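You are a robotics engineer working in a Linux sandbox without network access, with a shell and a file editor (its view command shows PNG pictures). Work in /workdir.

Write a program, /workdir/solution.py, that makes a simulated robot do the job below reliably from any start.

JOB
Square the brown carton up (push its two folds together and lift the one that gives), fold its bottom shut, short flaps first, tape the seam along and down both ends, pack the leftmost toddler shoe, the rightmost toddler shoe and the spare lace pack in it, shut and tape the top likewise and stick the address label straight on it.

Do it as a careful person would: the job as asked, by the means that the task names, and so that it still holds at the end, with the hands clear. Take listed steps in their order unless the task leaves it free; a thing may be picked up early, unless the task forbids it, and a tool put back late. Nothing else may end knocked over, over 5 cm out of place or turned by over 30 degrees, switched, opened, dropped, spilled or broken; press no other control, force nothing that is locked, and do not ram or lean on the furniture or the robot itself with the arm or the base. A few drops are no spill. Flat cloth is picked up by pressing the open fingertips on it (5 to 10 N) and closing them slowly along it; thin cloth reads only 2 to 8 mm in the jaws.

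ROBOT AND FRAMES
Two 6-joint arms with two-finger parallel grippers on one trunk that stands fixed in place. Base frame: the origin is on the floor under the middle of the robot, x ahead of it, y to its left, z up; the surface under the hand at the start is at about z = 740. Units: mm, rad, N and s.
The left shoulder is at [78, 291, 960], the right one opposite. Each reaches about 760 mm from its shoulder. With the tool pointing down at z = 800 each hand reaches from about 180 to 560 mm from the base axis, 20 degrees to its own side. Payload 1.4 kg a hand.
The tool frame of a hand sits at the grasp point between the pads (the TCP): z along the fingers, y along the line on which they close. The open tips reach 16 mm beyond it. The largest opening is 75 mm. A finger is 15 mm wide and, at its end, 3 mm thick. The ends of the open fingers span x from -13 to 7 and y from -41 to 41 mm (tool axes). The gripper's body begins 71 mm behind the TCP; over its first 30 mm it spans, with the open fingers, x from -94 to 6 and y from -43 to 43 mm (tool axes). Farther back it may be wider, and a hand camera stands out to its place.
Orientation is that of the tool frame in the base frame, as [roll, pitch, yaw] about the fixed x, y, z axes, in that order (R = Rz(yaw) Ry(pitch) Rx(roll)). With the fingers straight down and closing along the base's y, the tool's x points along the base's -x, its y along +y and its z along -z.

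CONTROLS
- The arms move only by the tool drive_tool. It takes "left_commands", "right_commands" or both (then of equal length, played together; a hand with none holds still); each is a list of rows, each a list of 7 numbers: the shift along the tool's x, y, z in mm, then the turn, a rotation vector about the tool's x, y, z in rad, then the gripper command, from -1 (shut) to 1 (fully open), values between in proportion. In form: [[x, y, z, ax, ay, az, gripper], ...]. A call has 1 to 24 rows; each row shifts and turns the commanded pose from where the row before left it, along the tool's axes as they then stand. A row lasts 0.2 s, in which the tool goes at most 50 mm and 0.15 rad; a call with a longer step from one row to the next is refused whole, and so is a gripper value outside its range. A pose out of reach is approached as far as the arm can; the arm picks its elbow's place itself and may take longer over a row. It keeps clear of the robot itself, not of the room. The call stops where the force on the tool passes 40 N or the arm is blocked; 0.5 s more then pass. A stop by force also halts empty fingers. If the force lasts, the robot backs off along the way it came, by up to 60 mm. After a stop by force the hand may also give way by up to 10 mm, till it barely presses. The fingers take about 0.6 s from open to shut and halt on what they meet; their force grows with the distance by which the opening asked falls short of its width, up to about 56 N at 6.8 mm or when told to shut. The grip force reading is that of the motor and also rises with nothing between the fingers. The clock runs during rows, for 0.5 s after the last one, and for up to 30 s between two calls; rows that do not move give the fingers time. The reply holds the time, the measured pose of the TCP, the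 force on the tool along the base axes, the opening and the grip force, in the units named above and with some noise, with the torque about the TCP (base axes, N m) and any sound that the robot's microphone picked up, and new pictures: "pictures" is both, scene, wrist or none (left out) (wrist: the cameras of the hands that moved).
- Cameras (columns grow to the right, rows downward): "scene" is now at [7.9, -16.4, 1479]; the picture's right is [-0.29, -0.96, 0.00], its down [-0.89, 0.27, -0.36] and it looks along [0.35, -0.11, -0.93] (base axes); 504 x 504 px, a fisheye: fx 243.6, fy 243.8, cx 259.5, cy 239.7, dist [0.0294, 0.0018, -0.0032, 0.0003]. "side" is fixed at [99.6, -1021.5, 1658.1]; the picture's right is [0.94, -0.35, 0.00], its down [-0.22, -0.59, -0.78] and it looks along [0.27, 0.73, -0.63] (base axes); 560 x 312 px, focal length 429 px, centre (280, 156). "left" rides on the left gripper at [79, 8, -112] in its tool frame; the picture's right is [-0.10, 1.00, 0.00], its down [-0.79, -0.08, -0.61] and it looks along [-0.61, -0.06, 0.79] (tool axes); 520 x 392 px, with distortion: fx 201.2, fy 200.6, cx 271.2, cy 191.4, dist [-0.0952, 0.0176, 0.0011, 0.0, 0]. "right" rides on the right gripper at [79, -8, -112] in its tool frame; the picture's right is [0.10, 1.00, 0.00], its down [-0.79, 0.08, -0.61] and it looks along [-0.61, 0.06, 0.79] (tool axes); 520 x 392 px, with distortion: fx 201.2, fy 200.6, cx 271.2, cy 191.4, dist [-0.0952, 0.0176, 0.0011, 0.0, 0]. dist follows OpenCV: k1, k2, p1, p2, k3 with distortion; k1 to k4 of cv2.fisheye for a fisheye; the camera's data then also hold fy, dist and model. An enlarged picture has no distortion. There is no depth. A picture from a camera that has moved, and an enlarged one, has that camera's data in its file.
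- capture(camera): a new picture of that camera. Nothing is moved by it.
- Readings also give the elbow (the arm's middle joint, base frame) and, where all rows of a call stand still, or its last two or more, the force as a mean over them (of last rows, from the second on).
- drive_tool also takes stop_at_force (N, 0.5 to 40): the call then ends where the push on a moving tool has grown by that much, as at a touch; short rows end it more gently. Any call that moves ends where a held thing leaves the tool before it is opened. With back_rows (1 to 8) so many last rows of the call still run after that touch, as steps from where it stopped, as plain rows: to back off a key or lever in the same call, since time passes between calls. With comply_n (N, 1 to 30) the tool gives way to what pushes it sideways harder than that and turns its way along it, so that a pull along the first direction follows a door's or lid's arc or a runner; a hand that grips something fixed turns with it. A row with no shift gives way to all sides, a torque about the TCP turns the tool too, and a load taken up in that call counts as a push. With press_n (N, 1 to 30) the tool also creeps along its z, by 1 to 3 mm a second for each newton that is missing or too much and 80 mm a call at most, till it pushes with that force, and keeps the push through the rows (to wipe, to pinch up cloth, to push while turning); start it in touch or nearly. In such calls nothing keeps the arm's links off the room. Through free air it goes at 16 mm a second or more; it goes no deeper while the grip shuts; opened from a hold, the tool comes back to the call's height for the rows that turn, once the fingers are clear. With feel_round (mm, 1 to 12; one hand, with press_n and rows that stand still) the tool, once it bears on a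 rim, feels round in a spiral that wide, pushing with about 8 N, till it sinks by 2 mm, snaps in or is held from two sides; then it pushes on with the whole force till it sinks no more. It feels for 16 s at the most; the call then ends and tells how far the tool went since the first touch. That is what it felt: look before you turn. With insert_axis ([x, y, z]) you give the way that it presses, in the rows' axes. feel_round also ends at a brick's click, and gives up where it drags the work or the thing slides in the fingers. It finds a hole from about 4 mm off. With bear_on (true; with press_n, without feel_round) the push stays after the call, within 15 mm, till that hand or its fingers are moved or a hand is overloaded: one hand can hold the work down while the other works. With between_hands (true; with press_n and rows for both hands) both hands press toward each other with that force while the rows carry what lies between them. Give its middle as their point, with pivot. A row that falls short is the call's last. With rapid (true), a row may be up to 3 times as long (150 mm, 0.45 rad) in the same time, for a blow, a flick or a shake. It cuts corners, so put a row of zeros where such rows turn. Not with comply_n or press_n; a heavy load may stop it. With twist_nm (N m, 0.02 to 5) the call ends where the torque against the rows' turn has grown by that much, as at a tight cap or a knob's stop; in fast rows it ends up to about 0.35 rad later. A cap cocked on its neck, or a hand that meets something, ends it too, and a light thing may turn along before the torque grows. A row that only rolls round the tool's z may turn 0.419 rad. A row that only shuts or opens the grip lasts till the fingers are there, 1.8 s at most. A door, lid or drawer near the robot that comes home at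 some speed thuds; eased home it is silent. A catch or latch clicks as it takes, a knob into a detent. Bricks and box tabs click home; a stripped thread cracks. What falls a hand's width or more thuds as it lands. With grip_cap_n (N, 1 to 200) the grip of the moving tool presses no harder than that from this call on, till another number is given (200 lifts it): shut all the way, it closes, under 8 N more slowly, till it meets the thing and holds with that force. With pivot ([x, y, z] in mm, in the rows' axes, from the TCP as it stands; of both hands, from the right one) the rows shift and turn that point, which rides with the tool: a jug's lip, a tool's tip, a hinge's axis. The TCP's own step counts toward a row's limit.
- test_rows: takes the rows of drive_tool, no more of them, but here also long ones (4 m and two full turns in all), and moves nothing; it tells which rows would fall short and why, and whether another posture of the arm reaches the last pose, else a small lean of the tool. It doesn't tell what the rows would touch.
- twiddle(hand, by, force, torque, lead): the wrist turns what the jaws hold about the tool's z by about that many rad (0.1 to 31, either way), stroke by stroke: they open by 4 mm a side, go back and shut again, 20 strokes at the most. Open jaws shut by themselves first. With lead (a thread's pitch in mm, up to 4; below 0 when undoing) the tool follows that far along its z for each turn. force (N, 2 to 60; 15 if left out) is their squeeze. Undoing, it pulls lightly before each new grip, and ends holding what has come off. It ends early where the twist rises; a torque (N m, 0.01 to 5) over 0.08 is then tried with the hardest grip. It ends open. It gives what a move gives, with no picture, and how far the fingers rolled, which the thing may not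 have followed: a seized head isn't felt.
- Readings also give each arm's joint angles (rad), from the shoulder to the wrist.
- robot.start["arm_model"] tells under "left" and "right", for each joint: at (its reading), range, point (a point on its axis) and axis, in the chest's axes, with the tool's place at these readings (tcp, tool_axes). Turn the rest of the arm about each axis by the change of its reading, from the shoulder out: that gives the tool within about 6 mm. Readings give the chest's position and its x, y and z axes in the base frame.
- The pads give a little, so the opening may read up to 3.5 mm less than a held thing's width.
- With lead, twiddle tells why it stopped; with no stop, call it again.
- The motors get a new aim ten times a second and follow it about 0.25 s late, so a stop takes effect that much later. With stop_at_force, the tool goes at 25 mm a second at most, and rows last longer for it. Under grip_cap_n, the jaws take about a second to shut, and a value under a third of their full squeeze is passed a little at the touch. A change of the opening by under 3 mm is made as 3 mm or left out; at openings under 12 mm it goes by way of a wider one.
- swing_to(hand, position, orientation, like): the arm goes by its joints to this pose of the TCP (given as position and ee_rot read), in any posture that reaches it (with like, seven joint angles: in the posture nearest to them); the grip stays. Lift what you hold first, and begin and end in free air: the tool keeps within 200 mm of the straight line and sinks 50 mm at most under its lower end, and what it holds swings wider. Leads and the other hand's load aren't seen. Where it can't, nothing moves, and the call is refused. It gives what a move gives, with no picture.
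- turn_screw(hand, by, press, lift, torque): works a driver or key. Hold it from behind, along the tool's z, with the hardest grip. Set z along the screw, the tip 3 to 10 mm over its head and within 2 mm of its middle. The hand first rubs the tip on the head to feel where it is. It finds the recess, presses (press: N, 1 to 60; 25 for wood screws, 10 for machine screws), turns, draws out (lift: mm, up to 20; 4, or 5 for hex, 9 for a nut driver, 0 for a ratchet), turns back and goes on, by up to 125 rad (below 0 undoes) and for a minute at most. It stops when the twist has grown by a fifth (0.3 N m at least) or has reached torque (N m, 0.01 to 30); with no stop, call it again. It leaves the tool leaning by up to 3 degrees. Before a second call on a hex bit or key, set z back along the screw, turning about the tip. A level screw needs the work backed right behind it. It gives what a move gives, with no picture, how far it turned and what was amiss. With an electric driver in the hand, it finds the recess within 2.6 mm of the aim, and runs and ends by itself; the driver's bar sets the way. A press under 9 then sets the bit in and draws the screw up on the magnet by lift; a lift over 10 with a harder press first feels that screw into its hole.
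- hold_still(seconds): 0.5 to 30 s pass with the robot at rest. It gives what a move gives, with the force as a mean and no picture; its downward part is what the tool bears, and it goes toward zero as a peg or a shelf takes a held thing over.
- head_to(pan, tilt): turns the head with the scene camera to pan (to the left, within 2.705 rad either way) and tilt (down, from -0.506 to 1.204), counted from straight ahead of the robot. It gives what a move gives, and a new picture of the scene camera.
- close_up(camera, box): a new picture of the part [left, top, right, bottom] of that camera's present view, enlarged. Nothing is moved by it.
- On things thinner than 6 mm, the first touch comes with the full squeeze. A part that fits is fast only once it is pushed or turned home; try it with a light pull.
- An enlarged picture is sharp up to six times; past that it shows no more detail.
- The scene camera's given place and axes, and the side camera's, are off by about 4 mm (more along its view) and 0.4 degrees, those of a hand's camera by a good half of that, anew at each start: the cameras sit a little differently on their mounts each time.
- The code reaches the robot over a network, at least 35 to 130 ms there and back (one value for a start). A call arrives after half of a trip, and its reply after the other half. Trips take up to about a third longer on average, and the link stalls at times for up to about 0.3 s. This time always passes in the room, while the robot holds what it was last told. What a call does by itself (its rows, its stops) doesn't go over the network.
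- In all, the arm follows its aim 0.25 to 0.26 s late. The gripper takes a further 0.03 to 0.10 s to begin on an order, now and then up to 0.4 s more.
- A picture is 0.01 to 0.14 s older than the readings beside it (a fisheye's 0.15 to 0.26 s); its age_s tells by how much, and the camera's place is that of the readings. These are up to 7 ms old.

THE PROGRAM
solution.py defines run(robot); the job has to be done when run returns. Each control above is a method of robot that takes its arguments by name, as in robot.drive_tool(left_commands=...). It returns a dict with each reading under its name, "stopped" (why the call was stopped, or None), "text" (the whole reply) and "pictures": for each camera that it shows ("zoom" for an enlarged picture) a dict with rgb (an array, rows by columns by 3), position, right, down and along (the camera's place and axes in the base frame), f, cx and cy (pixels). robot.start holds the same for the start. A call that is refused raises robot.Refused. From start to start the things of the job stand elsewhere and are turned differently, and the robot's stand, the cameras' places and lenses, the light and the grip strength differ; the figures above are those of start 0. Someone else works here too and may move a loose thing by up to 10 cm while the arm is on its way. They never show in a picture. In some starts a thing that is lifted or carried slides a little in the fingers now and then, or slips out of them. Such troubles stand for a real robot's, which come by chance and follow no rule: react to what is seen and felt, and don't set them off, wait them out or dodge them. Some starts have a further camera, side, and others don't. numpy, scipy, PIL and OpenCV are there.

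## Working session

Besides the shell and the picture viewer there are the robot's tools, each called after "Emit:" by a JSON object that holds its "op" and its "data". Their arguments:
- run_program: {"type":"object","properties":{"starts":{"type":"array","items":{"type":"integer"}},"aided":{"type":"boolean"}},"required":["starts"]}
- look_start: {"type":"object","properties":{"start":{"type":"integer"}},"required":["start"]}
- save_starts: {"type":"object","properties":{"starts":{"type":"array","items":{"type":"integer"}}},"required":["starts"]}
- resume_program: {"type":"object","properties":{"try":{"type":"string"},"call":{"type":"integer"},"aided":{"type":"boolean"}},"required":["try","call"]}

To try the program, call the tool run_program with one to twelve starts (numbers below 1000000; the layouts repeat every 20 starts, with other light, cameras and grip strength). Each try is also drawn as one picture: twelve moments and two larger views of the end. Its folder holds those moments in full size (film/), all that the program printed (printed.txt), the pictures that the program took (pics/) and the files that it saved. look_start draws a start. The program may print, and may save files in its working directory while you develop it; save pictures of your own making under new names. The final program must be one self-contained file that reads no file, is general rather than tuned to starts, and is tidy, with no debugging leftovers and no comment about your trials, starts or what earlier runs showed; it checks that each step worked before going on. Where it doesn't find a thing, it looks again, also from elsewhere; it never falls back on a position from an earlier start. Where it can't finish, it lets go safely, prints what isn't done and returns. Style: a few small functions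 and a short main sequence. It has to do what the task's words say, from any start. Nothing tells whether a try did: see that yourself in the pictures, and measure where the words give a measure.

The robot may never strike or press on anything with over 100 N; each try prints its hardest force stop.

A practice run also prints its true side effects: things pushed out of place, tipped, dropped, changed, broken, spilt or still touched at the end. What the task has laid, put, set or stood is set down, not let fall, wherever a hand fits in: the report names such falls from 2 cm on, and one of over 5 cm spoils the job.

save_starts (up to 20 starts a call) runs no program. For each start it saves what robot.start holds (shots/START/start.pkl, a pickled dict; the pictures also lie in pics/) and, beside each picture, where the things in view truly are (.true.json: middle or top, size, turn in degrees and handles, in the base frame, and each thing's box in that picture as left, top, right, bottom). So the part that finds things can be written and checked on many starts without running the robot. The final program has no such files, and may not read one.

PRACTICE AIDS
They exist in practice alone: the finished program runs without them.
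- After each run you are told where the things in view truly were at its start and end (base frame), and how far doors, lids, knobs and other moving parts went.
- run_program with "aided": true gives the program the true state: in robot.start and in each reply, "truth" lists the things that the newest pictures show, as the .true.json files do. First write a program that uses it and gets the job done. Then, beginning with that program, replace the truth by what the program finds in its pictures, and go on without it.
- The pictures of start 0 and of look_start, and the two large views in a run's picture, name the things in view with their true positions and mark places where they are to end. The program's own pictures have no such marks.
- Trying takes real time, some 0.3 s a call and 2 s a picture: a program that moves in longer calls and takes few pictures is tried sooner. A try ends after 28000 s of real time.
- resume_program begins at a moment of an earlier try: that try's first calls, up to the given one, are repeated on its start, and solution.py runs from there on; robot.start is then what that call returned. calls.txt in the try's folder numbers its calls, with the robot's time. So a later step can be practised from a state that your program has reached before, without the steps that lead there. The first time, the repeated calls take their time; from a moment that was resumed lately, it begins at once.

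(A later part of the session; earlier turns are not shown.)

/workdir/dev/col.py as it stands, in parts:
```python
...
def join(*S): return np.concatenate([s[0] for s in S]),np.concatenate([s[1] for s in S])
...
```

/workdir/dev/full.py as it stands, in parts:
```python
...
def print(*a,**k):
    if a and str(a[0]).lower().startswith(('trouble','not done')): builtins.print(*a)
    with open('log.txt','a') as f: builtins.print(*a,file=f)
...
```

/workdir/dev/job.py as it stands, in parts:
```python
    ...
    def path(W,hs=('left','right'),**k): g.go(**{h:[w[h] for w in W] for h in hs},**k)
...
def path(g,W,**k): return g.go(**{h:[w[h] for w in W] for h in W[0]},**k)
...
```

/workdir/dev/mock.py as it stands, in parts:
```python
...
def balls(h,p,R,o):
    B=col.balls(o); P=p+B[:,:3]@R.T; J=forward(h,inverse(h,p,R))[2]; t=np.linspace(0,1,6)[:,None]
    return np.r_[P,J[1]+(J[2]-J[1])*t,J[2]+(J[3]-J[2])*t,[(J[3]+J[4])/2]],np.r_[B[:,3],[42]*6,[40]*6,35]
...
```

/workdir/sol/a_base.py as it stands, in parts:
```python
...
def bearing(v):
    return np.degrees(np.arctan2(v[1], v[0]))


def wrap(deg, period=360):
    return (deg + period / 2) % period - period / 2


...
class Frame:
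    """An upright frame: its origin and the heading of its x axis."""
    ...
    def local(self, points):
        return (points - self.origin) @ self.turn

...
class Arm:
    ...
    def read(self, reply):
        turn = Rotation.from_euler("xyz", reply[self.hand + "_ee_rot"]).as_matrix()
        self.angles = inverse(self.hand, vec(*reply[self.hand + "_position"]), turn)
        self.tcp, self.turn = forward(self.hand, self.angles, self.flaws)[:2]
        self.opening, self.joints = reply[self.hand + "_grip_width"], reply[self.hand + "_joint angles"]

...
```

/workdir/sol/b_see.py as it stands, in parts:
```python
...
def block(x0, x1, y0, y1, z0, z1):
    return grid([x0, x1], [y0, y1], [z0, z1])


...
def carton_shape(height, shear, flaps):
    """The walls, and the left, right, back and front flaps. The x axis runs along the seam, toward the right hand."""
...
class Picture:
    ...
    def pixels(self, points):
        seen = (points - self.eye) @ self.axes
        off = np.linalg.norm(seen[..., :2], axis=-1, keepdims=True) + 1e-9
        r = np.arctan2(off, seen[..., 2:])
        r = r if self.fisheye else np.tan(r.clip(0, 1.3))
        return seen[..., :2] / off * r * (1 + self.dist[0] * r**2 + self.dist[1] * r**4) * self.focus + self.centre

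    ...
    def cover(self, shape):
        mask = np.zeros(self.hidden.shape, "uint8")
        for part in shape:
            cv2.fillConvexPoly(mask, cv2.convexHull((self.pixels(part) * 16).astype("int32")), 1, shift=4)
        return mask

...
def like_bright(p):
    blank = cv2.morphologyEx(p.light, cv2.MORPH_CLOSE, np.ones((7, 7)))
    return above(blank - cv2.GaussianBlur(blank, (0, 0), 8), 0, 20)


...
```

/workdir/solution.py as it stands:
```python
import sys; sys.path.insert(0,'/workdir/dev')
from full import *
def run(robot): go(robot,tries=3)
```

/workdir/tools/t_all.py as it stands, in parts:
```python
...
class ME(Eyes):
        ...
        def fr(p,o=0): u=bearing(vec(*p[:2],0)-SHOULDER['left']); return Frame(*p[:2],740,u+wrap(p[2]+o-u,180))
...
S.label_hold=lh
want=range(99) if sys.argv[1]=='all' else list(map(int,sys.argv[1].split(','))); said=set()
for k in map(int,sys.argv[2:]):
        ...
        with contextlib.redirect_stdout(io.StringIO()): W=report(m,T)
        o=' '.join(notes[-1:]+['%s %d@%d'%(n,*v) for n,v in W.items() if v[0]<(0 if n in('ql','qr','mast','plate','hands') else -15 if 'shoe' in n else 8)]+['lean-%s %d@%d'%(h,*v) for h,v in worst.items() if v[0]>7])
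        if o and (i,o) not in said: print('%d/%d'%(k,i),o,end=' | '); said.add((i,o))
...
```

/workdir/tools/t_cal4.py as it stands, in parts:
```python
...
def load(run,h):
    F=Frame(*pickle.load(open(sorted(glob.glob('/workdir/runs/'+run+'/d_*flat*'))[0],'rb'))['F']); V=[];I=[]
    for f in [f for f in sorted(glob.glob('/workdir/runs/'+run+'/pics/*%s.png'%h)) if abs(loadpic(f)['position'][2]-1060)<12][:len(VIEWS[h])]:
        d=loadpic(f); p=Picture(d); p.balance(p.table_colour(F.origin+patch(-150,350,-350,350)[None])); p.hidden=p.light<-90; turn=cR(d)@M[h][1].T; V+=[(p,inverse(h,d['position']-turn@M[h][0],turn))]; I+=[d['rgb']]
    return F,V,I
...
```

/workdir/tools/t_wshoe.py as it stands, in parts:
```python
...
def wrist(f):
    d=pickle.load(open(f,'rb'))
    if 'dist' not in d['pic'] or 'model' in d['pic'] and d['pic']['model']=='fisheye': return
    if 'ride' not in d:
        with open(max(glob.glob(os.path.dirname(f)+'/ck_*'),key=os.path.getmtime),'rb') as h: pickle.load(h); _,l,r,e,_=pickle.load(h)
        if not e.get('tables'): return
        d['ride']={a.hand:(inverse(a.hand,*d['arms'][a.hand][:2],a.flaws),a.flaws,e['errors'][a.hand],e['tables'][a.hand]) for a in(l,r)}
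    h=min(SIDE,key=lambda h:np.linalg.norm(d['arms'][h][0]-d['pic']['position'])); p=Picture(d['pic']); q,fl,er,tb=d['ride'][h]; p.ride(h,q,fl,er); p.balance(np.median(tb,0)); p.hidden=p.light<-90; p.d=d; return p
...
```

```bash
cd /workdir && grep -v '^#' runs/100_start146/log.txt | head -48 | cut -c1-150; grep -h -E '^   (left|right) ' runs/09[3-9]*/log.txt runs/100*/log.txt runs/09[3-9]*/printed.txt 2>/dev/null | head -40; ls runs/100_start146/pics | sed -n 1,30p | tr '\n' ' '
```

```text
   z tape gun err [-72.   3.  35.]  q0.33/0.00
   z tape gun err [-75.  -0.  31.]  q0.33/0.00
   r tape gun err [31. 17. -3.] 
   corner 486.0 274.0 740.0 -41
== 0look_round: call 12 t8
   left -1.3 0.7 -0.4 -0.0 -3.5 2.7 -6.8 2.5 3.4 1.7 -1.5 0.93
== 1calibrate: call 29 t33
   right 0.1 0.6 0.3 -5.3 0.9 -0.5 -24.4 0.8 3.7 0.3 -1.2 0.94
== 2calibrate: call 47 t63
   span 16.5 -23.078079350001246
   box (312,-201,829,-92) th87 
== 3square_up: call 84 t158
   box (405,-201,876,-51) th76 
== 4stand_up: call 96 t186
   box (397,-218,878,-43) th83 bb-8
   box (407,-212,876,-50) th89 bb-8 lb24
    > (399,-216,878,-49) th88 bb-8 lb158
== 5fold_left_flap: call 133 t247
   box (398,-216,876,-49) th88 bb-8 lb90
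    > (396,-217,876,-48) th88 bb-8 lb90 rb100
    > (396,-219,882,-47) th87 bb-8 lb161 rb163
== 6fold_right_flap: call 161 t294
   box (394,-216,876,-48) th88 lb102 rb102
   box (394,-214,877,-48) th88 lb98 rb98
   box (402,-215,876,-51) th88 lb95 rb94
    > (407,-218,883,-50) th88 bb81 lb95 rb93
== 7roll_flap: call 178 t328
   box (409,-212,876,-50) th89 bb45 lb95 rb93
   box (412,-211,876,-50) th88 bb45 lb95 rb93 q1.00/0.79
    > (422,-210,887,-49) th89 bb45 fb81 lb95 rb93
== 8roll_flap: call 192 t359
   box (418,-208,876,-49) th88 fb46 lb95 rb93
   r tape gun err [-5. -1. -1.] 
   r tape gun err [-6.  1. -1.] 
   box? (421,-207,876,-48) [96. 88. 48. 52.] 
   near [ 2. -1.  4.] 0.87
   box (418,-208,876,-49) th88 bb90 fb89 lb95 rb93 q1.00/0.80
   roller off -6 err -2 m0.72
   ! 273 heard: snap
   box (424,-208,876,-46) th88 fb90 lb95 rb92
   tape 1.0
== 9tape: call 287 t513
    > c [ 426. -206.  877.] phi -0 b 0
    > c [ 403. -194.  914.] phi 80 b -3
    > c [ 434. -231.  864.] phi 91 b 0
   box (433,-232,864,-146) th88 fb90 lb93 ERR [-3.  3.] -88
   tape 0.0
== 10turn_on_end: call 302 t543
   left 0.5 0.9 0.3 -0.6 0.9 -1.7 -3.4 -2.6 -0.2 0.3 -1.8 0.95
   right -1.0 0.8 0.3 2.9 -0.7 4.9 4.1 -8.6 -12.8 1.2 -2.5 0.95
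   left 0.1 0.2 0.0 0.5 0.1 2.5 -1.6 -3.2 4.5 1.3 -1.3 0.95
   right 0.9 0.9 -0.0 -0.3 0.5 -0.6 -6.9 -4.7 -14.5 0.4 -2.9 0.94
   left -0.9 1.1 0.2 1.0 -1.8 -2.3 -0.3 -5.6 1.8 1.0 -1.6 0.98
   right 1.3 0.9 0.2 -3.7 0.5 1.6 -15.8 -13.3 -8.6 0.8 -2.3 0.96
   left -0.5 1.8 0.1 1.0 0.6 -2.2 4.3 -9.9 10.9 1.4 -1.1 0.96
   right 0.9 0.6 0.3 2.1 -0.3 -0.9 13.3 -10.7 -11.4 1.1 -1.1 0.91
   left -0.8 0.7 -0.4 0.1 -3.4 2.5 -6.8 3.8 0.1 1.6 -2.1 0.94
   left 0.8 1.1 0.1 -0.3 1.0 -1.9 0.6 -1.3 -1.0 0.1 -1.8 0.93
   right 0.7 1.0 0.1 -0.5 0.5 -0.8 -6.5 -3.9 -13.2 0.3 -2.7 0.95
   right 1.0 0.8 0.2 -3.6 0.5 1.6 -16.1 -11.0 -8.9 0.8 -2.5 0.96
   left 0.9 0.9 -0.0 0.3 0.1 -1.3 -0.1 -4.0 1.5 1.1 -2.1 0.93
   left 0.6 1.1 -0.1 1.6 0.5 -0.9 6.6 0.9 -4.7 0.2 -1.9 0.96
   left -0.7 0.7 -0.4 -0.0 -3.4 2.4 -4.9 4.2 0.8 1.6 -2.0 0.94
   right 0.7 0.7 0.2 -3.6 0.5 1.8 -16.3 -9.2 -9.5 0.7 -2.5 0.98
   left 0.1 0.3 0.1 0.4 0.2 2.6 -1.9 -3.9 5.0 1.4 -1.3 0.94
   right 0.8 1.1 -0.1 -0.3 0.5 -0.7 -7.4 -4.0 -14.6 0.4 -3.0 0.95
   left -0.0 1.8 0.1 1.0 0.6 -2.3 7.7 -7.6 11.0 1.3 -1.0 0.96
   right 1.0 0.7 0.2 2.0 -0.4 -0.9 13.3 -9.6 -10.7 1.0 -1.1 0.93
   left 0.7 0.7 0.1 0.2 0.1 -1.3 -0.5 -3.7 1.0 1.1 -2.1 0.95
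   right -0.1 0.7 0.2 0.6 -0.6 -3.3 -2.6 -3.6 -10.7 0.6 -2.0 0.96
   left -1.3 0.7 -0.4 -0.0 -3.5 2.7 -6.8 2.5 3.4 1.7 -1.5 0.93
   right 0.1 0.6 0.3 -5.3 0.9 -0.5 -24.4 0.8 3.7 0.3 -1.2 0.94
   left 0.4 -0.0 0.3 2.3 1.5 2.1 2.9 -3.4 0.5 0.8 -1.3 0.94
   right -0.6 0.1 1.2 3.7 -0.2 -3.4 9.8 -3.1 -10.2 1.2 -2.1 0.88
   left 0.9 0.6 0.2 -0.9 2.9 0.3 -1.0 -10.8 9.6 1.4 -1.3 0.94
   right 0.9 0.8 -0.2 -0.3 1.3 3.5 -1.2 -12.8 -11.9 1.3 -1.9 0.94
   left 0.1 1.1 -0.2 1.7 0.5 -1.4 1.8 -1.5 -3.1 0.3 -1.8 0.97
   right 0.2 0.9 0.9 1.0 -0.8 -2.3 2.2 -5.0 -14.5 0.7 -3.0 0.94
   left 0.1 0.7 -0.2 -4.7 0.8 6.8 -25.9 3.5 0.6 0.8 -2.0 0.92
   right -0.1 0.4 0.4 -4.1 0.0 0.6 -24.6 -5.9 -6.2 0.8 -1.9 0.94
000_left.json 000_left.png 000_right.json 000_right.png 000_scene.json 000_scene.png 000_side.json 000_side.png 001_scene.json 001_scene.png 002_scene.json 002_scene.png 004_zoom.json 004_zoom.png 005_zoom.json 005_zoom.png 006_zoom.json 006_zoom.png 007_zoom.json 007_zoom.png 010_zoom.json 010_zoom.png 011_right.json 011_right.png 012_zoom.json 012_zoom.png 013_zoom.json 013_zoom.png 014_zoom.json 014_zoom.png 
```

```bash
cd /workdir && cat dev/mock.py; cat tools/lint.py
```

```text
"ideal robot: records every Goal passed to Arm.aim and checks sphere clearances"
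from harness import *
import col
NEED=np.full(64,30.); NEED[55:60]=(40,45,65,65,55)
class Refused(Exception): pass
class Mock:
    Refused=Refused
    def __init__(s):
        s.P={h:(vec(295,157*k,1000),HANGING.copy()) for h,k in SIDE.items()}; s.jaw={h:75. for h in SIDE}; s.n=0; s.rows=0; s.log=[]; s.start=s.reply()
    def reply(s):
        r=dict(time=0,text='',stopped=None,pictures={})
        for h,(p,R) in s.P.items(): r.update({h+'_position':p.tolist(),h+'_ee_rot':Rotation.from_matrix(R).as_euler('xyz').tolist(),h+'_grip_width':max(s.jaw[h],3),h+'_joint angles':[0]*7})
        return r
    def head_to(s,**k): return s.reply()
    def drive_tool(s,pictures=None,**k):
        s.n+=1; C={h:k[h+'_commands'] for h in SIDE if h+'_commands' in k}; n=len(next(iter(C.values()))); s.rows+=n
        for i in range(n):
            for h,c in C.items():
                r=np.array(c[i]); p,R=s.P[h]; assert np.linalg.norm(r[:3])<=50 and np.linalg.norm(r[3:6])<=.15 and abs(r[6])<=1,r
                s.P[h]=(p+R@r[:3],R@Rotation.from_rotvec(r[3:6]).as_matrix()); s.jaw[h]=(r[6]+1)*37.5
            s.log.append((s.n,dict(s.P),dict(s.jaw)))
        return s.reply()
def balls(h,p,R,o):
    B=col.balls(o); P=p+B[:,:3]@R.T; J=forward(h,inverse(h,p,R))[2]; t=np.linspace(0,1,6)[:,None]
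    return np.r_[P,J[1]+(J[2]-J[1])*t,J[2]+(J[3]-J[2])*t,[(J[3]+J[4])/2]],np.r_[B[:,3],[42]*6,[40]*6,35]
def stiff():
    "goals land exactly"
    S.STIFFNESS[:]=1e9; S.FRICTION[:]=0; Arm.learn=lambda *a,**k:None
def report(m,boxes=(),tag='',quiet=False):
    W={}
    def low(k,v,n):
        if v<W.get(k,(999,))[0]: W[k]=(v,n)
    for n,P,J in m.log:
        B={h:balls(h,*P[h],J[h]) for h in SIDE}; L=B['left']
        low('hands',col.apart((L[0],L[1]+NEED[-len(L[1]):]),B['right']),n)
        for h in SIDE:
            q=inverse(h,*P[h]); low('q'+h[0],100*min((q-LOW).min(),(HIGH-q).min()),n)
            low('mast',col.apart(B[h],col.MAST)-35,n); low('plate',col.gap((B[h][0][:-13],B[h][1][:-13]),col.PLATE),n)
            for name,p,sz in boxes: low(name,col.gap(B[h],(vec(*p[:2],740+sz[2]/2),spin(Z,p[2]),np.array(sz)/2)),n)
    if not quiet: print(tag,' '.join('%s %d@%d'%(k,*v) for k,v in W.items() if v[0]<25),'| calls',m.n,'rows',m.rows)
    m.log=[]; return W
def gunballs(p,R):
    G=R@GUN_GRASP.T; return col.gun_spheres(p+R@in_hand(ROLLER),G)
def wedge(Sp,p):
    "gap to the leaning leaflet"
    L=Frame(*p[:2],740,p[2]).local(Sp[0]); n=unit(vec(0,-265,150)); d=np.maximum.reduce([(L-vec(0,-96,0))@n,abs(L[:,0])-210,L[:,2]-265]); return (d-Sp[1]).min()
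def report(m,boxes=(),tag='',gun=False,box=None,lim=20):
    W={}
    def low(k,v,n):
        if v<W.get(k,(999,))[0]: W[k]=(v,n-m.log[0][0])
    for n,P,J in m.log:
        B={h:balls(h,*P[h],J[h]) for h in SIDE}; L=B['left']
        low('hands',col.apart((L[0],L[1]+NEED[-len(L[1]):]),B['right']),n)
        for h in SIDE: q=inverse(h,*P[h]); low('q'+h[0],100*min((q-LOW).min(),(HIGH-q).min())+13.5,n)
        if gun: B['gun']=gunballs(*P['right']); low('gun-left',col.apart(L,B['gun']),n); low('gun-table',(B['gun'][0][:,2]-B['gun'][1]).min()-740,n)
        for h,Sp in B.items():
            low('mast',col.apart(Sp,col.MAST)-35,n); low('plate',col.gap(Sp if h=='gun' else (Sp[0][:-13],Sp[1][:-13]),col.PLATE),n)
            for name,p,sz in boxes: low(h[0]+'-'+name,wedge(Sp,p) if name=='leaflet' else col.gap(Sp,(vec(*p[:2],740+sz[2]/2),spin(Z,p[2]),np.array(sz)/2)),n)
    print(tag,' '.join('%s %d@%d'%(k,*v) for k,v in W.items() if v[0]<lim))
    m.log=[]; return W
import sys; sys.path.insert(0,'/workdir/dev')
from full import *
import dis,builtins,types,full
def walk(c,ns):
    for i in dis.get_instructions(c):
        if i.opname=='LOAD_GLOBAL' and i.argval not in ns and not hasattr(builtins,i.argval): print('UNDEFINED',i.argval,'in',c.co_name)
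    for k in c.co_consts:
        if isinstance(k,types.CodeType): walk(k,ns)
for f in sorted(glob.glob('/workdir/sol/*.py')): walk(compile(open(f).read(),f,'exec'),S.__dict__)
ns={}; c=compile(open('/workdir/solution.py').read(),'s','exec'); exec(c,ns); walk(c,ns); print('lint done')
```

```bash
cd /workdir && python3 - <<'E'
s=open('tools/t_all.py').read()
s=s.replace("want=range(99)","""def surface(box,flaps):
    P=carton_shape(box.origin[2],0,flaps); u=np.linspace(0,1,25)[:,None,None]; v=np.linspace(0,1,15)[None,:,None]
    return box.at(np.concatenate([(p[0]+(p[6]-p[0])*u+(p[2]-p[0])*v).reshape(-1,3) for p in P]))
def watch(name):
    f=getattr(Arms,name)
    def g(s,step,*a,**k):
        i=len(m.log); r=f(s,step,*a,**k); fr=sys._getframe(1)
        if getattr(e,'box',None) and e.flaps:
            Q=surface(e.box,e.flaps)
            for h in step:
                d=[(np.linalg.norm(B[0][:,None]-Q,axis=2).min(1)-B[1]).min() for B in (balls(h,*P[h],J[h]) for n,P,J in m.log[i:])]
                if min(d)<(25 if name=='travel' else 8): near.append('%s:%d-%s-%s %d(%d..%d)'%(fr.f_code.co_name,fr.f_lineno,name,h[0],min(d),d[0],d[-1]))
        return r
    setattr(Arms,name,g)
near=[]
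if os.environ.get('NEAR'): watch('travel'); watch('settle')
want=range(99)""").replace("o=' '.join(notes[-1:]+","o=' '.join(notes[-1:]+[near.pop(0) for _ in near[:]]+")
open('tools/t_all.py','w').write(s)
E
time NEAR=1 python3 tools/t_all.py all 6 13 | tr '|' '\n'
```

```text
6/3 (316,-234,740,-90) 
 6/5 wedge_square:203-travel-r 0(0..0) fold:155-travel-r 0(0..0) fold:156-settle-r 0(0..0) 
 6/6 fold:155-travel-l 0(0..0) fold:156-settle-l 0(0..0) rest_hands:30-travel-r 20(37..202) 
 6/10 lean-l 11@7 
 6/11 turn_on_bottom:66-travel-r 7(197..20) rest_hands:30-travel-r -2(-2..199) 
 6/12 lean-l 11@11 
 6/13 lean-l 11@11 
 6/14 lean-l 40@11 
 6/15 fold:155-travel-r 0(0..0) fold:156-settle-r 0(0..0) 
 6/16 fold:155-travel-l 0(0..0) fold:156-settle-l 0(0..0) 
 6/17 fold:155-travel-l 0(0..0) fold:156-settle-l 0(0..0) 
 6/20 (410,-210,794,-51)('left', -30, -90, 0, 34)       
 
13/3 (332,-122,740,-90) l-feeder -6@3 
 13/4 lean-l 19@0 
 13/6 fold:155-travel-l 0(0..0) fold:156-settle-l 0(0..0) rest_hands:30-travel-r 21(37..238) 
 13/9 lean-r 11@21 
 13/11 turn_on_bottom:66-travel-r 8(232..20) rest_hands:30-travel-r -4(-4..234) 
 13/14 lean-l 30@11 
 13/19 lean-r 11@28 
 13/20 (430,-180,794,-48)('left', 0, 90, 0, 15)              
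 
real	0m29.616s
user	0m26.870s
sys	0m2.938s
```

```bash
cd /workdir && grep -v '^#' runs/100_start146/log.txt | sed -n 68,140p | cut -c1-150; cat > /tmp/x.py <<'E'
import sys; sys.path.insert(0,'/workdir/dev')
from full import *
for run in ('146','113','140'):
  last=None
  for f in sorted(glob.glob('/workdir/runs/100_start%s/d_[345]*.pkl'%run)):
    d=pickle.load(open(f,'rb'))
    if 'c' not in d: continue
    F=Frame(*d['c'],wrap(bearing(d['a'])+60,180)-60)
    o=[(*F.local(vec(*x['centre'])).round().astype(int).tolist(),x['tilt']) for x in d['truth'] if x['name']=='spare lace pack']
    if o and abs(o[0][1])<90 and o!=last: print(run,f[-11:],o); last=o
E
python3 /tmp/x.py
```

```text
== 14pack: call 386 t709
   box (364,-192,792,-49) th92 fb90
   box (400,-209,793,-48) th92 bb90 fb90 lb90 ERR [9. 2.] -0 q1.00/0.78
    > (402,-213,794,-48) th92 bb90 fb90 rb90 rt156
== 15fold_left_flap: call 418 t757
   box (401,-212,792,-49) th92 lb90 rb90 rt88 q1.00/0.78
    > (401,-217,792,-47) th92 bb90 lb90 lt100 rb90 rt88
== 16fold_right_flap: call 436 t785
   box (400,-218,792,-47) th92 fb90 lt52 rt88 q1.00/0.80
   box (401,-215,792,-48) th92 bb90 fb90 lb90 lt52 rb90 rt88
   box (390,-174,794,-72) th92 bb90 fb90 lb90 lt52 rt88
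    > (394,-172,793,-72) th92 bb90 fb90 lb90 lt98 rt88
    > (398,-171,796,-75) th92 bb90 bt84 fb90 lb90 lt102 rt89
== 17roll_flap: call 462 t832
   box (396,-168,792,-74) th91 lt89
   box (398,-168,792,-75) th92 bb90 bt45 fb90 lb90 lt89 rt88
    > (398,-168,792,-72) th92 bb90 bt45 fb90 ft84 lb90 lt89 rt90
== 18roll_flap: call 478 t864
   box (399,-166,792,-72) th91 ft46 lt89
   box (400,-164,795,-74) th92 bb90 bt46 fb90 ft46 lb90 lt89 rt89 ERR [-4.  1.] -3
   box (396,-223,796,-51) th92 bb90 bt45 fb90 ft46 lb90 lt89 rt89
   box (405,-220,796,-52) th92 bb90 bt45 fb90 ft46 lb90 lt89 rt89
   r tape gun err [-7. -0. -1.] 
   box (404,-218,792,-52) th92 bb90 bt44 fb90 ft46 lt89 rt89
   near [ 4. -3. -0.] 0.87
   box (404,-218,792,-52) th92 bb90 bt90 fb90 ft88 lb90 lt90 rt90 ERR [-6.  3.] -0 q1.00/0.78
   roller off -2 err 1 m0.70
   ! 519 heard: snap, rip
   ! 562 heard: snap, rip
   ! 564 heard: snap
   box (404,-218,792,-52) th92 fb90 ft90 lt90 rt90
   tape 1.0
== 19tape: call 579 t1028
   Hold(hand='left', skew=-30, camera=-90, dip=0, pitch=34)
   label from [-9.  1. 12.] -0.2 0.74
    label [(73, 213, 23, 49, 0, [815.0, 815.0])]
    label [(73, 213, 23, 49, 0, [815.0, 815.0])]
    label [(73, 213, 23, 49, 0, [815.0, 815.0])]
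    label [(74, 213, 23, 49, 0, [815.0, 815.0])]
   z stuck label (463,-58,740,-144)  q-0.11/0.72
    label [(73, 213, 23, 49, 0, [815.0, 815.0])]
    label [(73, 213, 23, 49, 0, [815.0, 815.0])]
    label [(73, 213, 23, 49, 0, [815.0, 815.0])]
    label [(74, 213, 23, 49, 0, [815.0, 815.0])]
   z stuck label (462,-53,740,-154)  q-0.11/0.70
Trouble: the label doesn't stay on the carton
    > (404,-218,792,-52) th92 fb90 ft90 lt90 rt90
   Hold(hand='left', skew=-30, camera=-90, dip=0, pitch=34)
   label from [-9.  0. 13.] 0.2 0.74
    label [(73, 213, 23, 49, 0, [815.0, 815.0])]
    label [(73, 213, 23, 49, 0, [815.0, 815.0])]
    label [(73, 213, 23, 49, 0, [815.0, 815.0])]
    label [(74, 213, 23, 49, 0, [815.0, 815.0])]
   z stuck label (462,-56,740,-147)  q-0.11/0.71
    label [(73, 213, 23, 49, 0, [815.0, 815.0])]
    label [(73, 213, 23, 49, 0, [815.0, 815.0])]
    label [(73, 213, 23, 49, 0, [815.0, 815.0])]
    label [(74, 213, 23, 49, 0, [815.0, 815.0])]
   z stuck label (463,-58,740,-145)  q-0.11/0.72
Trouble: the label doesn't stay on the carton
    > (404,-218,792,-52) th92 fb90 ft90 lt90 rt90
   Hold(hand='left', skew=-30, camera=-90, dip=0, pitch=34)
   label from [-10.   0.  12.] 0.2 0.75
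    label [(73, 213, 23, 49, 0, [815.0, 816.0])]
    label [(73, 213, 23, 49, 0, [815.0, 816.0])]
    label [(73, 213, 23, 49, 0, [815.0, 816.0])]
    label [(74, 213, 23, 49, 0, [815.0, 816.0])]
   z stuck label (462,-53,740,-154)  q-0.11/0.70
    label [(73, 213, 23, 49, 0, [815.0, 816.0])]
    label [(73, 213, 23, 49, 0, [815.0, 816.0])]
    label [(73, 213, 23, 49, 0, [815.0, 816.0])]
    label [(74, 213, 23, 49, 0, [815.0, 816.0])]
   z stuck label (462,-56,740,-148)  q-0.11/0.71
146 386_spy.pkl [(81, 13, 17, 58)]
146 393_box.pkl [(81, 12, 15, 58)]
146 415_spy.pkl [(81, 12, 16, 59)]
146 419_box.pkl [(81, 13, 16, 58)]
146 433_spy.pkl [(80, 7, 11, 62)]
146 437_box.pkl [(80, 6, 11, 61)]
146 442_box.pkl [(80, 6, 11, 60)]
146 444_box.pkl [(80, 5, 11, 61)]
146 453_spy.pkl [(79, 5, 10, 61)]
146 457_spy.pkl [(80, 4, 7, 60)]
146 463_box.pkl [(80, 4, 9, 60)]
146 470_box.pkl [(80, 3, 9, 60)]
146 479_box.pkl [(81, 3, 9, 60)]
146 486_box.pkl [(80, 3, 7, 59)]
146 488_box.pkl [(81, 3, 6, 58)]
146 490_box.pkl [(80, 3, 6, 58)]
146 499_box.pkl [(81, 3, 8, 59)]
113 306_spy.pkl [(-405, -35, -114, 0)]
113 322_spy.pkl [(-317, 56, -41, 0)]
113 326_box.pkl [(-317, 57, -38, 0)]
113 342_spy.pkl [(-317, 51, -38, 0)]
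113 360_spy.pkl [(-317, 55, -38, 0)]
113 367_spy.pkl [(-317, 54, -38, 0)]
113 377_box.pkl [(-317, 55, -38, 0)]
113 382_spy.pkl [(-317, 54, -38, 0)]
113 393_box.pkl [(-317, 55, -38, 0)]
113 409_spy.pkl [(73, 4, -3, 42)]
113 416_box.pkl [(76, 5, -6, 46)]
113 439_box.pkl [(76, 5, -7, 46)]
113 454_spy.pkl [(77, 6, -7, 46)]
113 458_box.pkl [(77, 5, -7, 46)]
113 463_box.pkl [(76, 5, -7, 46)]
113 465_box.pkl [(77, 5, -8, 46)]
113 473_spy.pkl [(76, 5, -8, 46)]
113 477_spy.pkl [(76, 5, -11, 47)]
113 483_box.pkl [(77, -2, -7, 46)]
113 488_box.pkl [(76, 4, -7, 46)]
113 492_spy.pkl [(76, 6, -9, 46)]
113 497_box.pkl [(77, 2, -8, 46)]
113 505_box.pkl [(76, 6, -8, 46)]
113 507_box.pkl [(76, 5, -8, 46)]
140 365_spy.pkl [(80, 7, 10, 24)]
140 374_box.pkl [(79, 8, 10, 22)]
140 396_spy.pkl [(79, 9, 9, 20)]
140 416_spy.pkl [(81, 9, 9, 20)]
140 420_box.pkl [(83, 9, 9, 20)]
140 425_box.pkl [(79, 9, 9, 20)]
140 427_box.pkl [(80, 9, 9, 20)]
140 429_box.pkl [(80, 8, 9, 20)]
140 437_spy.pkl [(79, 8, 9, 20)]
140 441_spy.pkl [(79, 9, 4, 23)]
140 447_box.pkl [(79, 9, 8, 21)]
140 452_box.pkl [(78, 8, 8, 21)]
140 454_box.pkl [(79, 8, 8, 21)]
140 458_spy.pkl [(79, 10, 7, 21)]
140 463_box.pkl [(78, 10, 8, 21)]
140 470_box.pkl [(75, 7, 0, 35)]
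140 472_box.pkl [(76, 7, 0, 36)]
140 474_box.pkl [(76, 8, 0, 36)]
140 485_box.pkl [(76, 8, 2, 39)]
140 562_box.pkl [(74, 8, 2, 39)]
140 578_spy.pkl [(75, 7, 2, 39)]
140 580_spy.pkl [(76, 7, 2, 39)]
140 592_spy.pkl [(74, 9, 2, 39)]
```

```bash
cd /workdir && grep -n -B14 -A12 '! 519' runs/100_start146/log.txt | cut -c1-120; grep -n -B4 -A8 '! 562' runs/100_start146/log.txt | cut -c1-120; grep -h 'snap' runs/09[3-9]*/log.txt runs/100*/log.txt | grep '^#' | cut -c1-80; ls runs/100_start146 runs/100_start146/film | grep -v -E '^(d_|ck_)'
```

```text
187-   box (400,-164,795,-74) th92 bb90 bt46 fb90 ft46 lb90 lt89 rt89 ERR [-4.  1.] -3
188-   box (396,-223,796,-51) th92 bb90 bt45 fb90 ft46 lb90 lt89 rt89
189-   box (405,-220,796,-52) th92 bb90 bt45 fb90 ft46 lb90 lt89 rt89
190-   r tape gun err [-7. -0. -1.] 
191-   box (404,-218,792,-52) th92 bb90 bt44 fb90 ft46 lt89 rt89
192-   near [ 4. -3. -0.] 0.87
193-   box (404,-218,792,-52) th92 bb90 bt90 fb90 ft88 lb90 lt90 rt90 ERR [-6.  3.] -0 q1.00/0.78
194-#   165 95 92 > 162 1 96 F 0.2 -0.4 -0.2  
195-#   165 20 92 > 161 0 22 F 0.2 0.3 -0.9  
196-   roller off -2 err 1 m0.70
197-#   163 0 92 > 162 2 2 F 0.2 -0.2 -0.5  
198-#   146 0 92 > 140 0 -2 F -1.1 -1.4 0.5  
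199-#   140 0 92 > 138 0 0 F -2.9 -1.6 0.7  rip 
200-#   138 0 92 > 136 0 0 F -5.4 -1.3 0.4  
201:   ! 519 heard: snap, rip
202-#   136 8 92 > 135 -1 4 F -6.0 -1.3 1.3  snap, rip 
203-#   136 20 92 > 136 -1 18 F -6.0 -1.1 1.6  rip 
204-#   136 32 92 > 136 -1 33 F -6.0 -0.2 0.9  
205-#   136 38 92 > 139 0 37 F -2.4 -0.1 1.0  
206-#   136 43 92 > 139 0 44 F -2.4 0.7 0.3  
207-#   136 48 92 > 139 1 48 F -2.3 0.5 0.4  
208-#   136 53 92 > 139 0 51 F -2.3 0.0 0.9  
209-#   136 58 92 > 133 0 61 F -2.0 0.3 -0.1  
210-#   136 63 92 > 132 1 62 F -1.8 -0.7 0.3  
211-#   136 68 92 > 124 -2 68 F -1.5 -0.4 0.0  
212-#   115 72 92 > 112 0 71 F 0.2 -0.6 0.3  
213-#   115 68 92 > 115 1 69 F 0.3 -1.4 -1.3  
235-#   -131 24 18 > -128 -3 27 F 5.7 -0.1 -0.4  
236-#   -128 14 20 > -128 0 20 F 7.1 1.2 -2.3  
237-#   -128 5 23 > -129 4 6 F 4.4 -0.4 -1.9  rip 
238-#   -129 -1 27 > -129 1 2 F 5.7 -0.3 -2.8  
239:   ! 562 heard: snap, rip
240-#   -129 -1 35 > -130 0 -5 F 3.8 -1.9 -0.9  snap, rip 
241-#   -155 -1 38 > -150 -4 -1 F -0.8 -2.1 0.5  
242-   ! 564 heard: snap
243-   box (404,-218,792,-52) th92 fb90 ft90 lt90 rt90
244-   tape 1.0
245-== 19tape: call 579 t1028
246-   Hold(hand='left', skew=-30, camera=-90, dip=0, pitch=34)
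247-   label from [-9.  1. 12.] -0.2 0.74
#   -125 1 53 > -126 0 3 F 5.4 -0.2 -1.4  snap 
#   -126 0 53 > -128 1 0 F 5.1 -3.2 0.9  snap 
#   -132 4 53 > -133 2 6 F 4.9 3.4 -3.1  snap 
#   -129 0 53 > -129 0 -1 F 4.9 -1.4 -0.4  snap 
#   -131 -5 27 > -131 1 -7 F 5.0 -1.6 -0.8  snap, rip 
#   -130 -5 53 > -130 -1 -7 F 4.9 -4.4 1.6  snap 
#   -128 0 53 > -129 0 0 F 5.3 -5.0 1.0  snap 
#   -129 -7 35 > -130 -1 -11 F 4.5 -4.6 0.4  snap, rip 
#   -126 8 53 > -127 0 7 F 5.4 -0.2 -1.8  snap 
#   136 8 92 > 135 -1 4 F -6.0 -1.3 1.3  snap, rip 
#   -129 -1 35 > -130 0 -5 F 3.8 -1.9 -0.9  snap, rip 
runs/100_start146:
calls.txt
film
film.png
log.txt
pics
printed.txt
solution.py

runs/100_start146/film:
00_0s.png
01_40s.png
02_75s.png
03_131s.png
04_216s.png
05_305s.png
06_472s.png
07_620s.png
08_766s.png
09_948s.png
10_1113s.png
11_1319s.png
```

View /workdir/runs/100_start146/film.png

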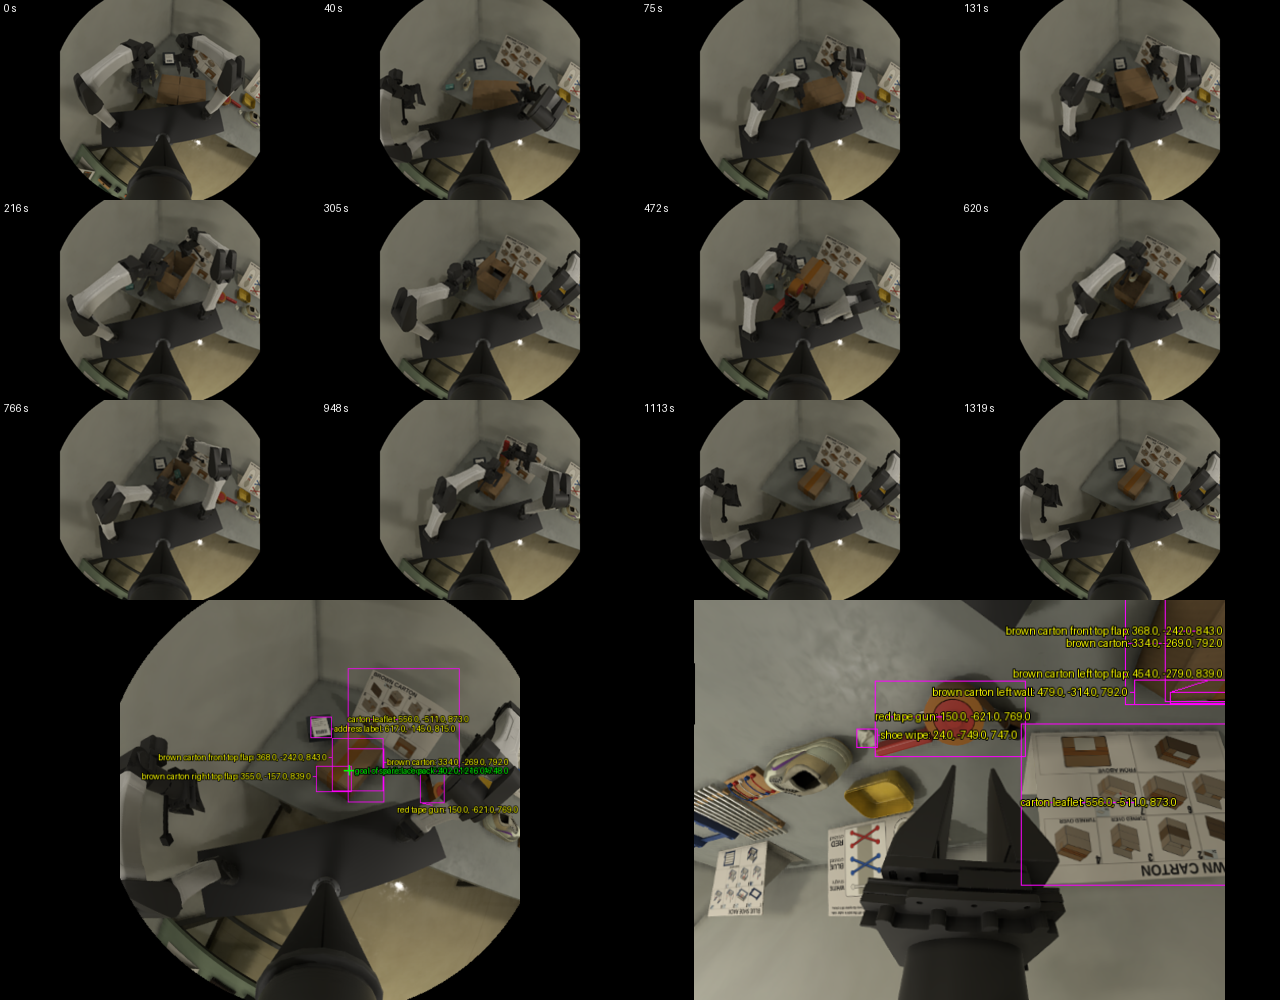

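```bash
cd /workdir && ls runs/100_start146 | grep -E 'd_(5[0-9][0-9])' | tr '\n' ' '; cat tools/dv.py; python3 tools/dv.py 3 1 '100_start146/d_578*' '100_start146/d_591*' '100_start146/d_592*'; python3 - <<'E'
import pickle
d=pickle.load(open('/workdir/runs/100_start146/d_578_box.pkl','rb'))
for t in d['truth']:
    if 'flap' not in t['name'] and 'wall' not in t['name']: print({k:v for k,v in t.items() if k not in('box',)})
E
```

```text
d_502_near.pkl d_509_box.pkl d_514_roller.pkl d_578_box.pkl d_580_box.pkl d_581_label.pkl d_587_left.pkl d_592_left.pkl d_593_spy.pkl d_595_spy.pkl # dv.py cols scale globs...  -> v/a.png of data pickles
import sys,glob,pickle,cv2,numpy as np
def sheet(ims,names,cols,scale,out='/workdir/v/a.png',gamma=.7):
    H=max(i.shape[0] for i in ims); W=max(i.shape[1] for i in ims); h,w=int(H*scale),int(W*scale)
    M=np.zeros((h*-(-len(ims)//cols),w*cols,3),'uint8')
    for n,(im,t) in enumerate(zip(ims,names)):
        im=cv2.resize((255*(im/255)**gamma).astype('uint8'),(int(im.shape[1]*scale),int(im.shape[0]*scale)),interpolation=cv2.INTER_AREA); cv2.putText(im,str(t),(3,12),0,.4,(255,255,0),1)
        M[n//cols*h:n//cols*h+im.shape[0],n%cols*w:n%cols*w+im.shape[1]]=im
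    cv2.imwrite(out,M[...,::-1])
if __name__=='__main__':
    fs=[f for g in sys.argv[3:] for f in sorted(glob.glob('/workdir/runs/'+g))]
    sheet([pickle.load(open(f,'rb'))['pic']['rgb'] for f in fs],[f[14:-4].replace('start','').replace('d_','') for f in fs],int(sys.argv[1]),float(sys.argv[2]))
{'name': 'brown carton', 'centre': [334.0, -269.0, 792.0], 'size': [240.0, 101.0, 4.0], 'yaw': 128.0, 'tilt': 90, 'foot_top_z': [742.0, 843.0]}
{'name': 'toddler shoe', 'centre': [457.0, -234.0, 778.0], 'size': [54.0, 143.0, 63.0], 'yaw': -144.0, 'tilt': 0, 'foot_top_z': [747.0, 810.0]}
{'name': 'brown carton inside', 'top': [402.0, -216.0, 748.0], 'size': [228.0, 158.0], 'yaw': 128.0}
{'name': 'toddler shoe', 'centre': [398.0, -278.0, 778.0], 'size': [54.0, 143.0, 63.0], 'yaw': -162.0, 'tilt': 0, 'foot_top_z': [747.0, 810.0]}
{'name': 'spare lace pack', 'centre': [456.0, -280.0, 800.0], 'size': [75.0, 45.0, 28.0], 'yaw': 174.0, 'tilt': 59, 'foot_top_z': [763.0, 836.0]}
{'name': 'address label', 'centre': [614.0, -145.0, 815.0], 'size': [76.0, 114.0, 0.0], 'yaw': -95.0, 'tilt': 0, 'foot_top_z': [815.0, 816.0]}
{'name': 'red tape gun', 'centre': [150.0, -621.0, 769.0], 'size': [307.0, 125.0, 58.0], 'yaw': 48.0, 'tilt': 0, 'foot_top_z': [740.0, 798.0], 'handles': [[100.0, -702.0, 769.0]]}
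{'name': 'shoe wipe', 'centre': [24.0, -749.0, 747.0], 'corners': [[19.0, -775.0, 749.0], [48.0, -758.0, 745.0], [29.0, -722.0, 751.0], [1.0, -741.0, 741.0]], 'top_z': 757.0, 'own_corners': [[20.0, -740.0, 749.0], [19.0, -752.0, 744.0], [29.0, -761.0, 746.0], [31.0, -752.0, 741.0]], 'lies_open': 0.49}
{'name': 'carton leaflet', 'centre': [556.0, -511.0, 873.0], 'size': [420.0, 193.0, 265.0], 'yaw': -145.0, 'tilt': 0, 'foot_top_z': [740.0, 1005.0]}
```

```bash
cd /workdir && python3 tools/dv.py 3 1 '100_start146/d_578*' '100_start146/d_587*' '100_start146/d_592*'; grep -l -i 'snap' runs/*/printed.txt | head -20; grep -h -i 'snap' runs/0[5-8]*/printed.txt | cut -c1-140 | head -20
```

```text
runs/036_start3/printed.txt
runs/038_start3/printed.txt
runs/063_start8/printed.txt
runs/066_start8/printed.txt
runs/067_start8/printed.txt
runs/075_start8/printed.txt
runs/084_start26/printed.txt
runs/085_start43/printed.txt
runs/087_start21/printed.txt
runs/087_start30/printed.txt
runs/091_start21/printed.txt
runs/091_start23/printed.txt
runs/091_start30/printed.txt
runs/093_start22/printed.txt
runs/093_start23/printed.txt
runs/093_start41/printed.txt
runs/093_start44/printed.txt
runs/096_start23/printed.txt
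   ! 258 heard: snap
   ! 310 heard: snap
   ! 262 heard: snap
  -109 -11 45 > -108 0 -6 F 6.0 0.6 -0.1  snap | true -105 0 -12 dh -6 -1 -4 rot -1.3 -5.1
   ! 273 heard: snap
  -152 -12 50 > -154 4 -5 F 4.9 1.1 -3.5  snap 
   ! 236 heard: snap
   ! 199 heard: snap, rip
   ! 224 heard: snap
   ! 232 heard: snap
   ! 231 heard: snap
```

View /workdir/v/a.png

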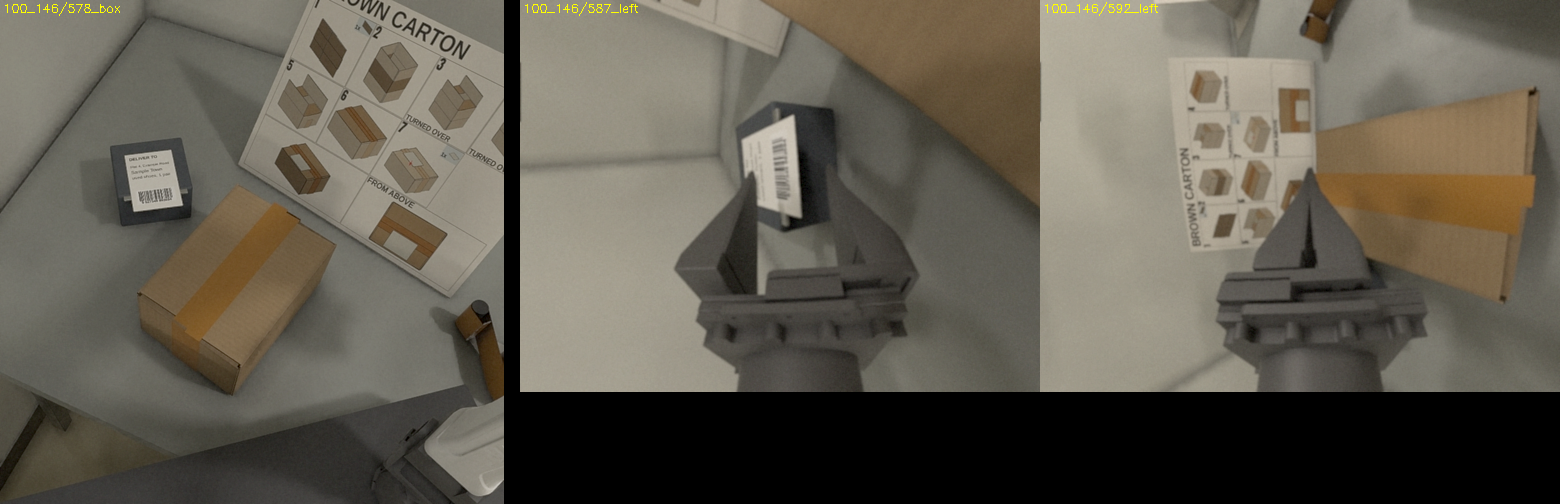

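```bash
cd /workdir && cat tools/t_pinch.py; ls runs/09[6-9]*/d_*_left.pkl runs/09[6-9]*/d_*_right.pkl runs/100*/d_*_left.pkl | tr '\n' ' '
```

```text
import sys; sys.path.insert(0,'/workdir/dev')
from mock import *
_p=S.posture; worst={}; V=1; np.set_printoptions(precision=2)
def post(h,g,*a):
    q=_p(h,g,*a); worst[h]=max(worst.get(h,0),round(np.degrees(np.linalg.norm(turn_between(g.turn,forward(h,q)[1]))))); (worst[h]>4 and V and slack(h,g)<.03) and print("  ",g.point.round(),inverse(h,g.point-g.turn@g.at,g.turn).round(2)); return q
S.posture=post
stiff(); S.print=lambda *a,**k:None
for k in map(int,sys.argv[1:]):
    m=Mock(); arms=Arms(m); e=TruthEyes(None); e.layout(k); f=Frame(*LAY[k]['flat'][0][:2],740,LAY[k]['flat'][0][2]); rest_hands(arms); s=squaring_spot(e,f); m.log=[]; b=station(e,ON_FLAPS); worst.clear()
    stand_up(arms,s.moved(-5-np.clip(-265-s.origin[1],0,70),0,86),b); report(m,things(k),'%d %s %s %s'%(k,show(s),show(b),worst),lim=45)
runs/096_start23/d_588_left.pkl runs/096_start23/d_591_left.pkl runs/096_start23/d_600_left.pkl runs/097_start108/d_603_right.pkl runs/097_start108/d_609_right.pkl runs/097_start108/d_644_left.pkl runs/097_start108/d_652_left.pkl runs/097_start108/d_685_left.pkl runs/097_start108/d_694_left.pkl runs/098_start126/d_036_left.pkl runs/098_start126/d_044_left.pkl runs/098_start128/d_038_left.pkl runs/098_start128/d_045_left.pkl runs/098_start129/d_034_right.pkl runs/098_start129/d_041_right.pkl runs/098_start132/d_035_right.pkl runs/098_start132/d_042_right.pkl runs/099_start120/d_033_left.pkl runs/099_start120/d_035_left.pkl runs/099_start120/d_042_left.pkl runs/099_start120/d_048_left.pkl runs/099_start121/d_031_left.pkl runs/099_start121/d_033_left.pkl runs/099_start121/d_039_left.pkl runs/099_start121/d_046_left.pkl runs/099_start126/d_033_left.pkl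 runs/099_start126/d_035_left.pkl runs/099_start126/d_040_left.pkl runs/099_start126/d_047_left.pkl runs/099_start132/d_032_right.pkl runs/099_start132/d_035_right.pkl runs/099_start132/d_041_right.pkl runs/099_start132/d_049_right.pkl runs/100_start113/d_611_left.pkl runs/100_start113/d_617_left.pkl runs/100_start140/d_572_left.pkl runs/100_start140/d_577_left.pkl runs/100_start146/d_587_left.pkl runs/100_start146/d_592_left.pkl runs/100_start146/d_615_left.pkl runs/100_start146/d_649_left.pkl runs/100_start146/d_655_left.pkl runs/100_start146/d_676_left.pkl runs/100_start146/d_713_left.pkl runs/100_start146/d_721_left.pkl runs/100_start146/d_743_left.pkl 
```

```bash
cd /workdir && cat > tools/t_pinch.py <<'E'
"where the fingertips are in the label's frame, by the wrist picture at the pinch"
from t_wshoe import *
O=[]
for g in sys.argv[1:]:
  for f in sorted(glob.glob('/workdir/runs/'+g)):
    p=wrist(f); h='left' if 'left' in f else 'right'; t=[t for t in p.d['truth'] if t['name']=='address label'][0]; tcp,turn,o=p.d['arms'][h]
    u=bearing(vec(*t['centre'])-SHOULDER['left']); L=Frame(*t['centre'],u+wrap(t['yaw']+90-u,180)); tip=tcp+turn@vec(-3,0,16)
    fingers=[tcp+np.r_[block(-9,3,k*o/2,k*(o/2+4),16,17),block(-45,8,k*o/2,k*(o/2+22),-70,-71)]@turn.T for k in(1,-1)]
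    p.hidden=cv2.dilate(p.cover(fingers),np.ones((5,5)))>0; place=vec(*L.origin,L.deg)
    looks=lambda p:like_bright(p)*~p.hidden
    for _ in range(3): place,m=p.fit(looks,lambda *at:[Frame(*at).at(SHEET)],place,vec(8,8,8,1),trust=3)
    F=Frame(*place); print(f[14:-4],'believed',L.local(tip).round(),'seen',F.local(tip).round(),'z',(turn[:,2]@L.turn*100).round(),'%.2f'%m)
    im=p.d['pic']['rgb'].copy(); im=cv2.resize(im,None,fx=3,fy=3,interpolation=cv2.INTER_CUBIC)
    for G,c in((L,(255,0,0)),(F,(0,255,0))): cv2.polylines(im,[cv2.convexHull((p.pixels(G.at(SHEET))*3+1).astype('int32'))],True,c)
    cv2.circle(im,tuple((p.pixels(tip)*3+1).astype(int).tolist()),3,(0,0,255),-1)
    O.append(im[270:750,600:1020])
Image.fromarray(np.hstack(O)).save('/workdir/v/a.png')
E
cd tools && python3 t_pinch.py '099_start120/d_035*' '099_start126/d_035*' '100_start140/d_572*' '100_start146/d_587*'; python3 t_pinch.py '099_start121/d_033*' '100_start113/d_611*' '100_start146/d_649*' '099_start132/d_035*' >/tmp/o; cat /tmp/o; python3 t_pinch.py '099_start120/d_035*' '099_start126/d_035*' '100_start140/d_572*' '100_start146/d_587*' >/dev/null; cat ../runs/099_start126/log.txt | tail -12
```

```text
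099_start120/d_035_left believed [-89.  -5.  41.] seen [-80.  -1.  30.] z [ 97.   0. -25.] 0.72
099_start126/d_035_left believed [-85.  24.  40.] seen [-70.  25.  25.] z [ 72. -50. -49.] 0.77
100_start140/d_572_left believed [-46.  -1.  10.] seen [-31.  -2.  -3.] z [ 97.  -0. -26.] 0.67
100_start146/d_587_left believed [-57.   8.   9.] seen [-45.   5.  -2.] z [ 71. -51. -49.] 0.74
099_start121/d_033_left believed [-85. -17.  41.] seen [-74.  -5.  29.] z [ 93.  28. -25.] 0.78
100_start113/d_611_left believed [-53.   5.   5.] seen [-46.   5.  -1.] z [ 83. -51. -23.] 0.69
100_start146/d_649_left believed [-57.   8.  10.] seen [-47.   3.  -0.] z [ 71. -51. -48.] 0.75
099_start132/d_035_right believed [-67. -43.  39.] seen [-67. -37.  23.] z [ 32.  69. -65.] 0.76
   z tape gun err [-73.   3.  38.]  q0.47/0.00
   z tape gun err [-74.   3.  39.]  q0.47/0.00
   r tape gun err [27. 17. -4.] 
   corner 483.0 271.0 740.0 -41
== 0look_round: call 12 t8
   left -0.7 0.7 -0.4 -0.0 -3.4 2.4 -4.9 4.2 0.8 1.6 -2.0 0.94
   Hold(hand='left', skew=-30, camera=-90, dip=0, pitch=34)
   opening 0.3
```

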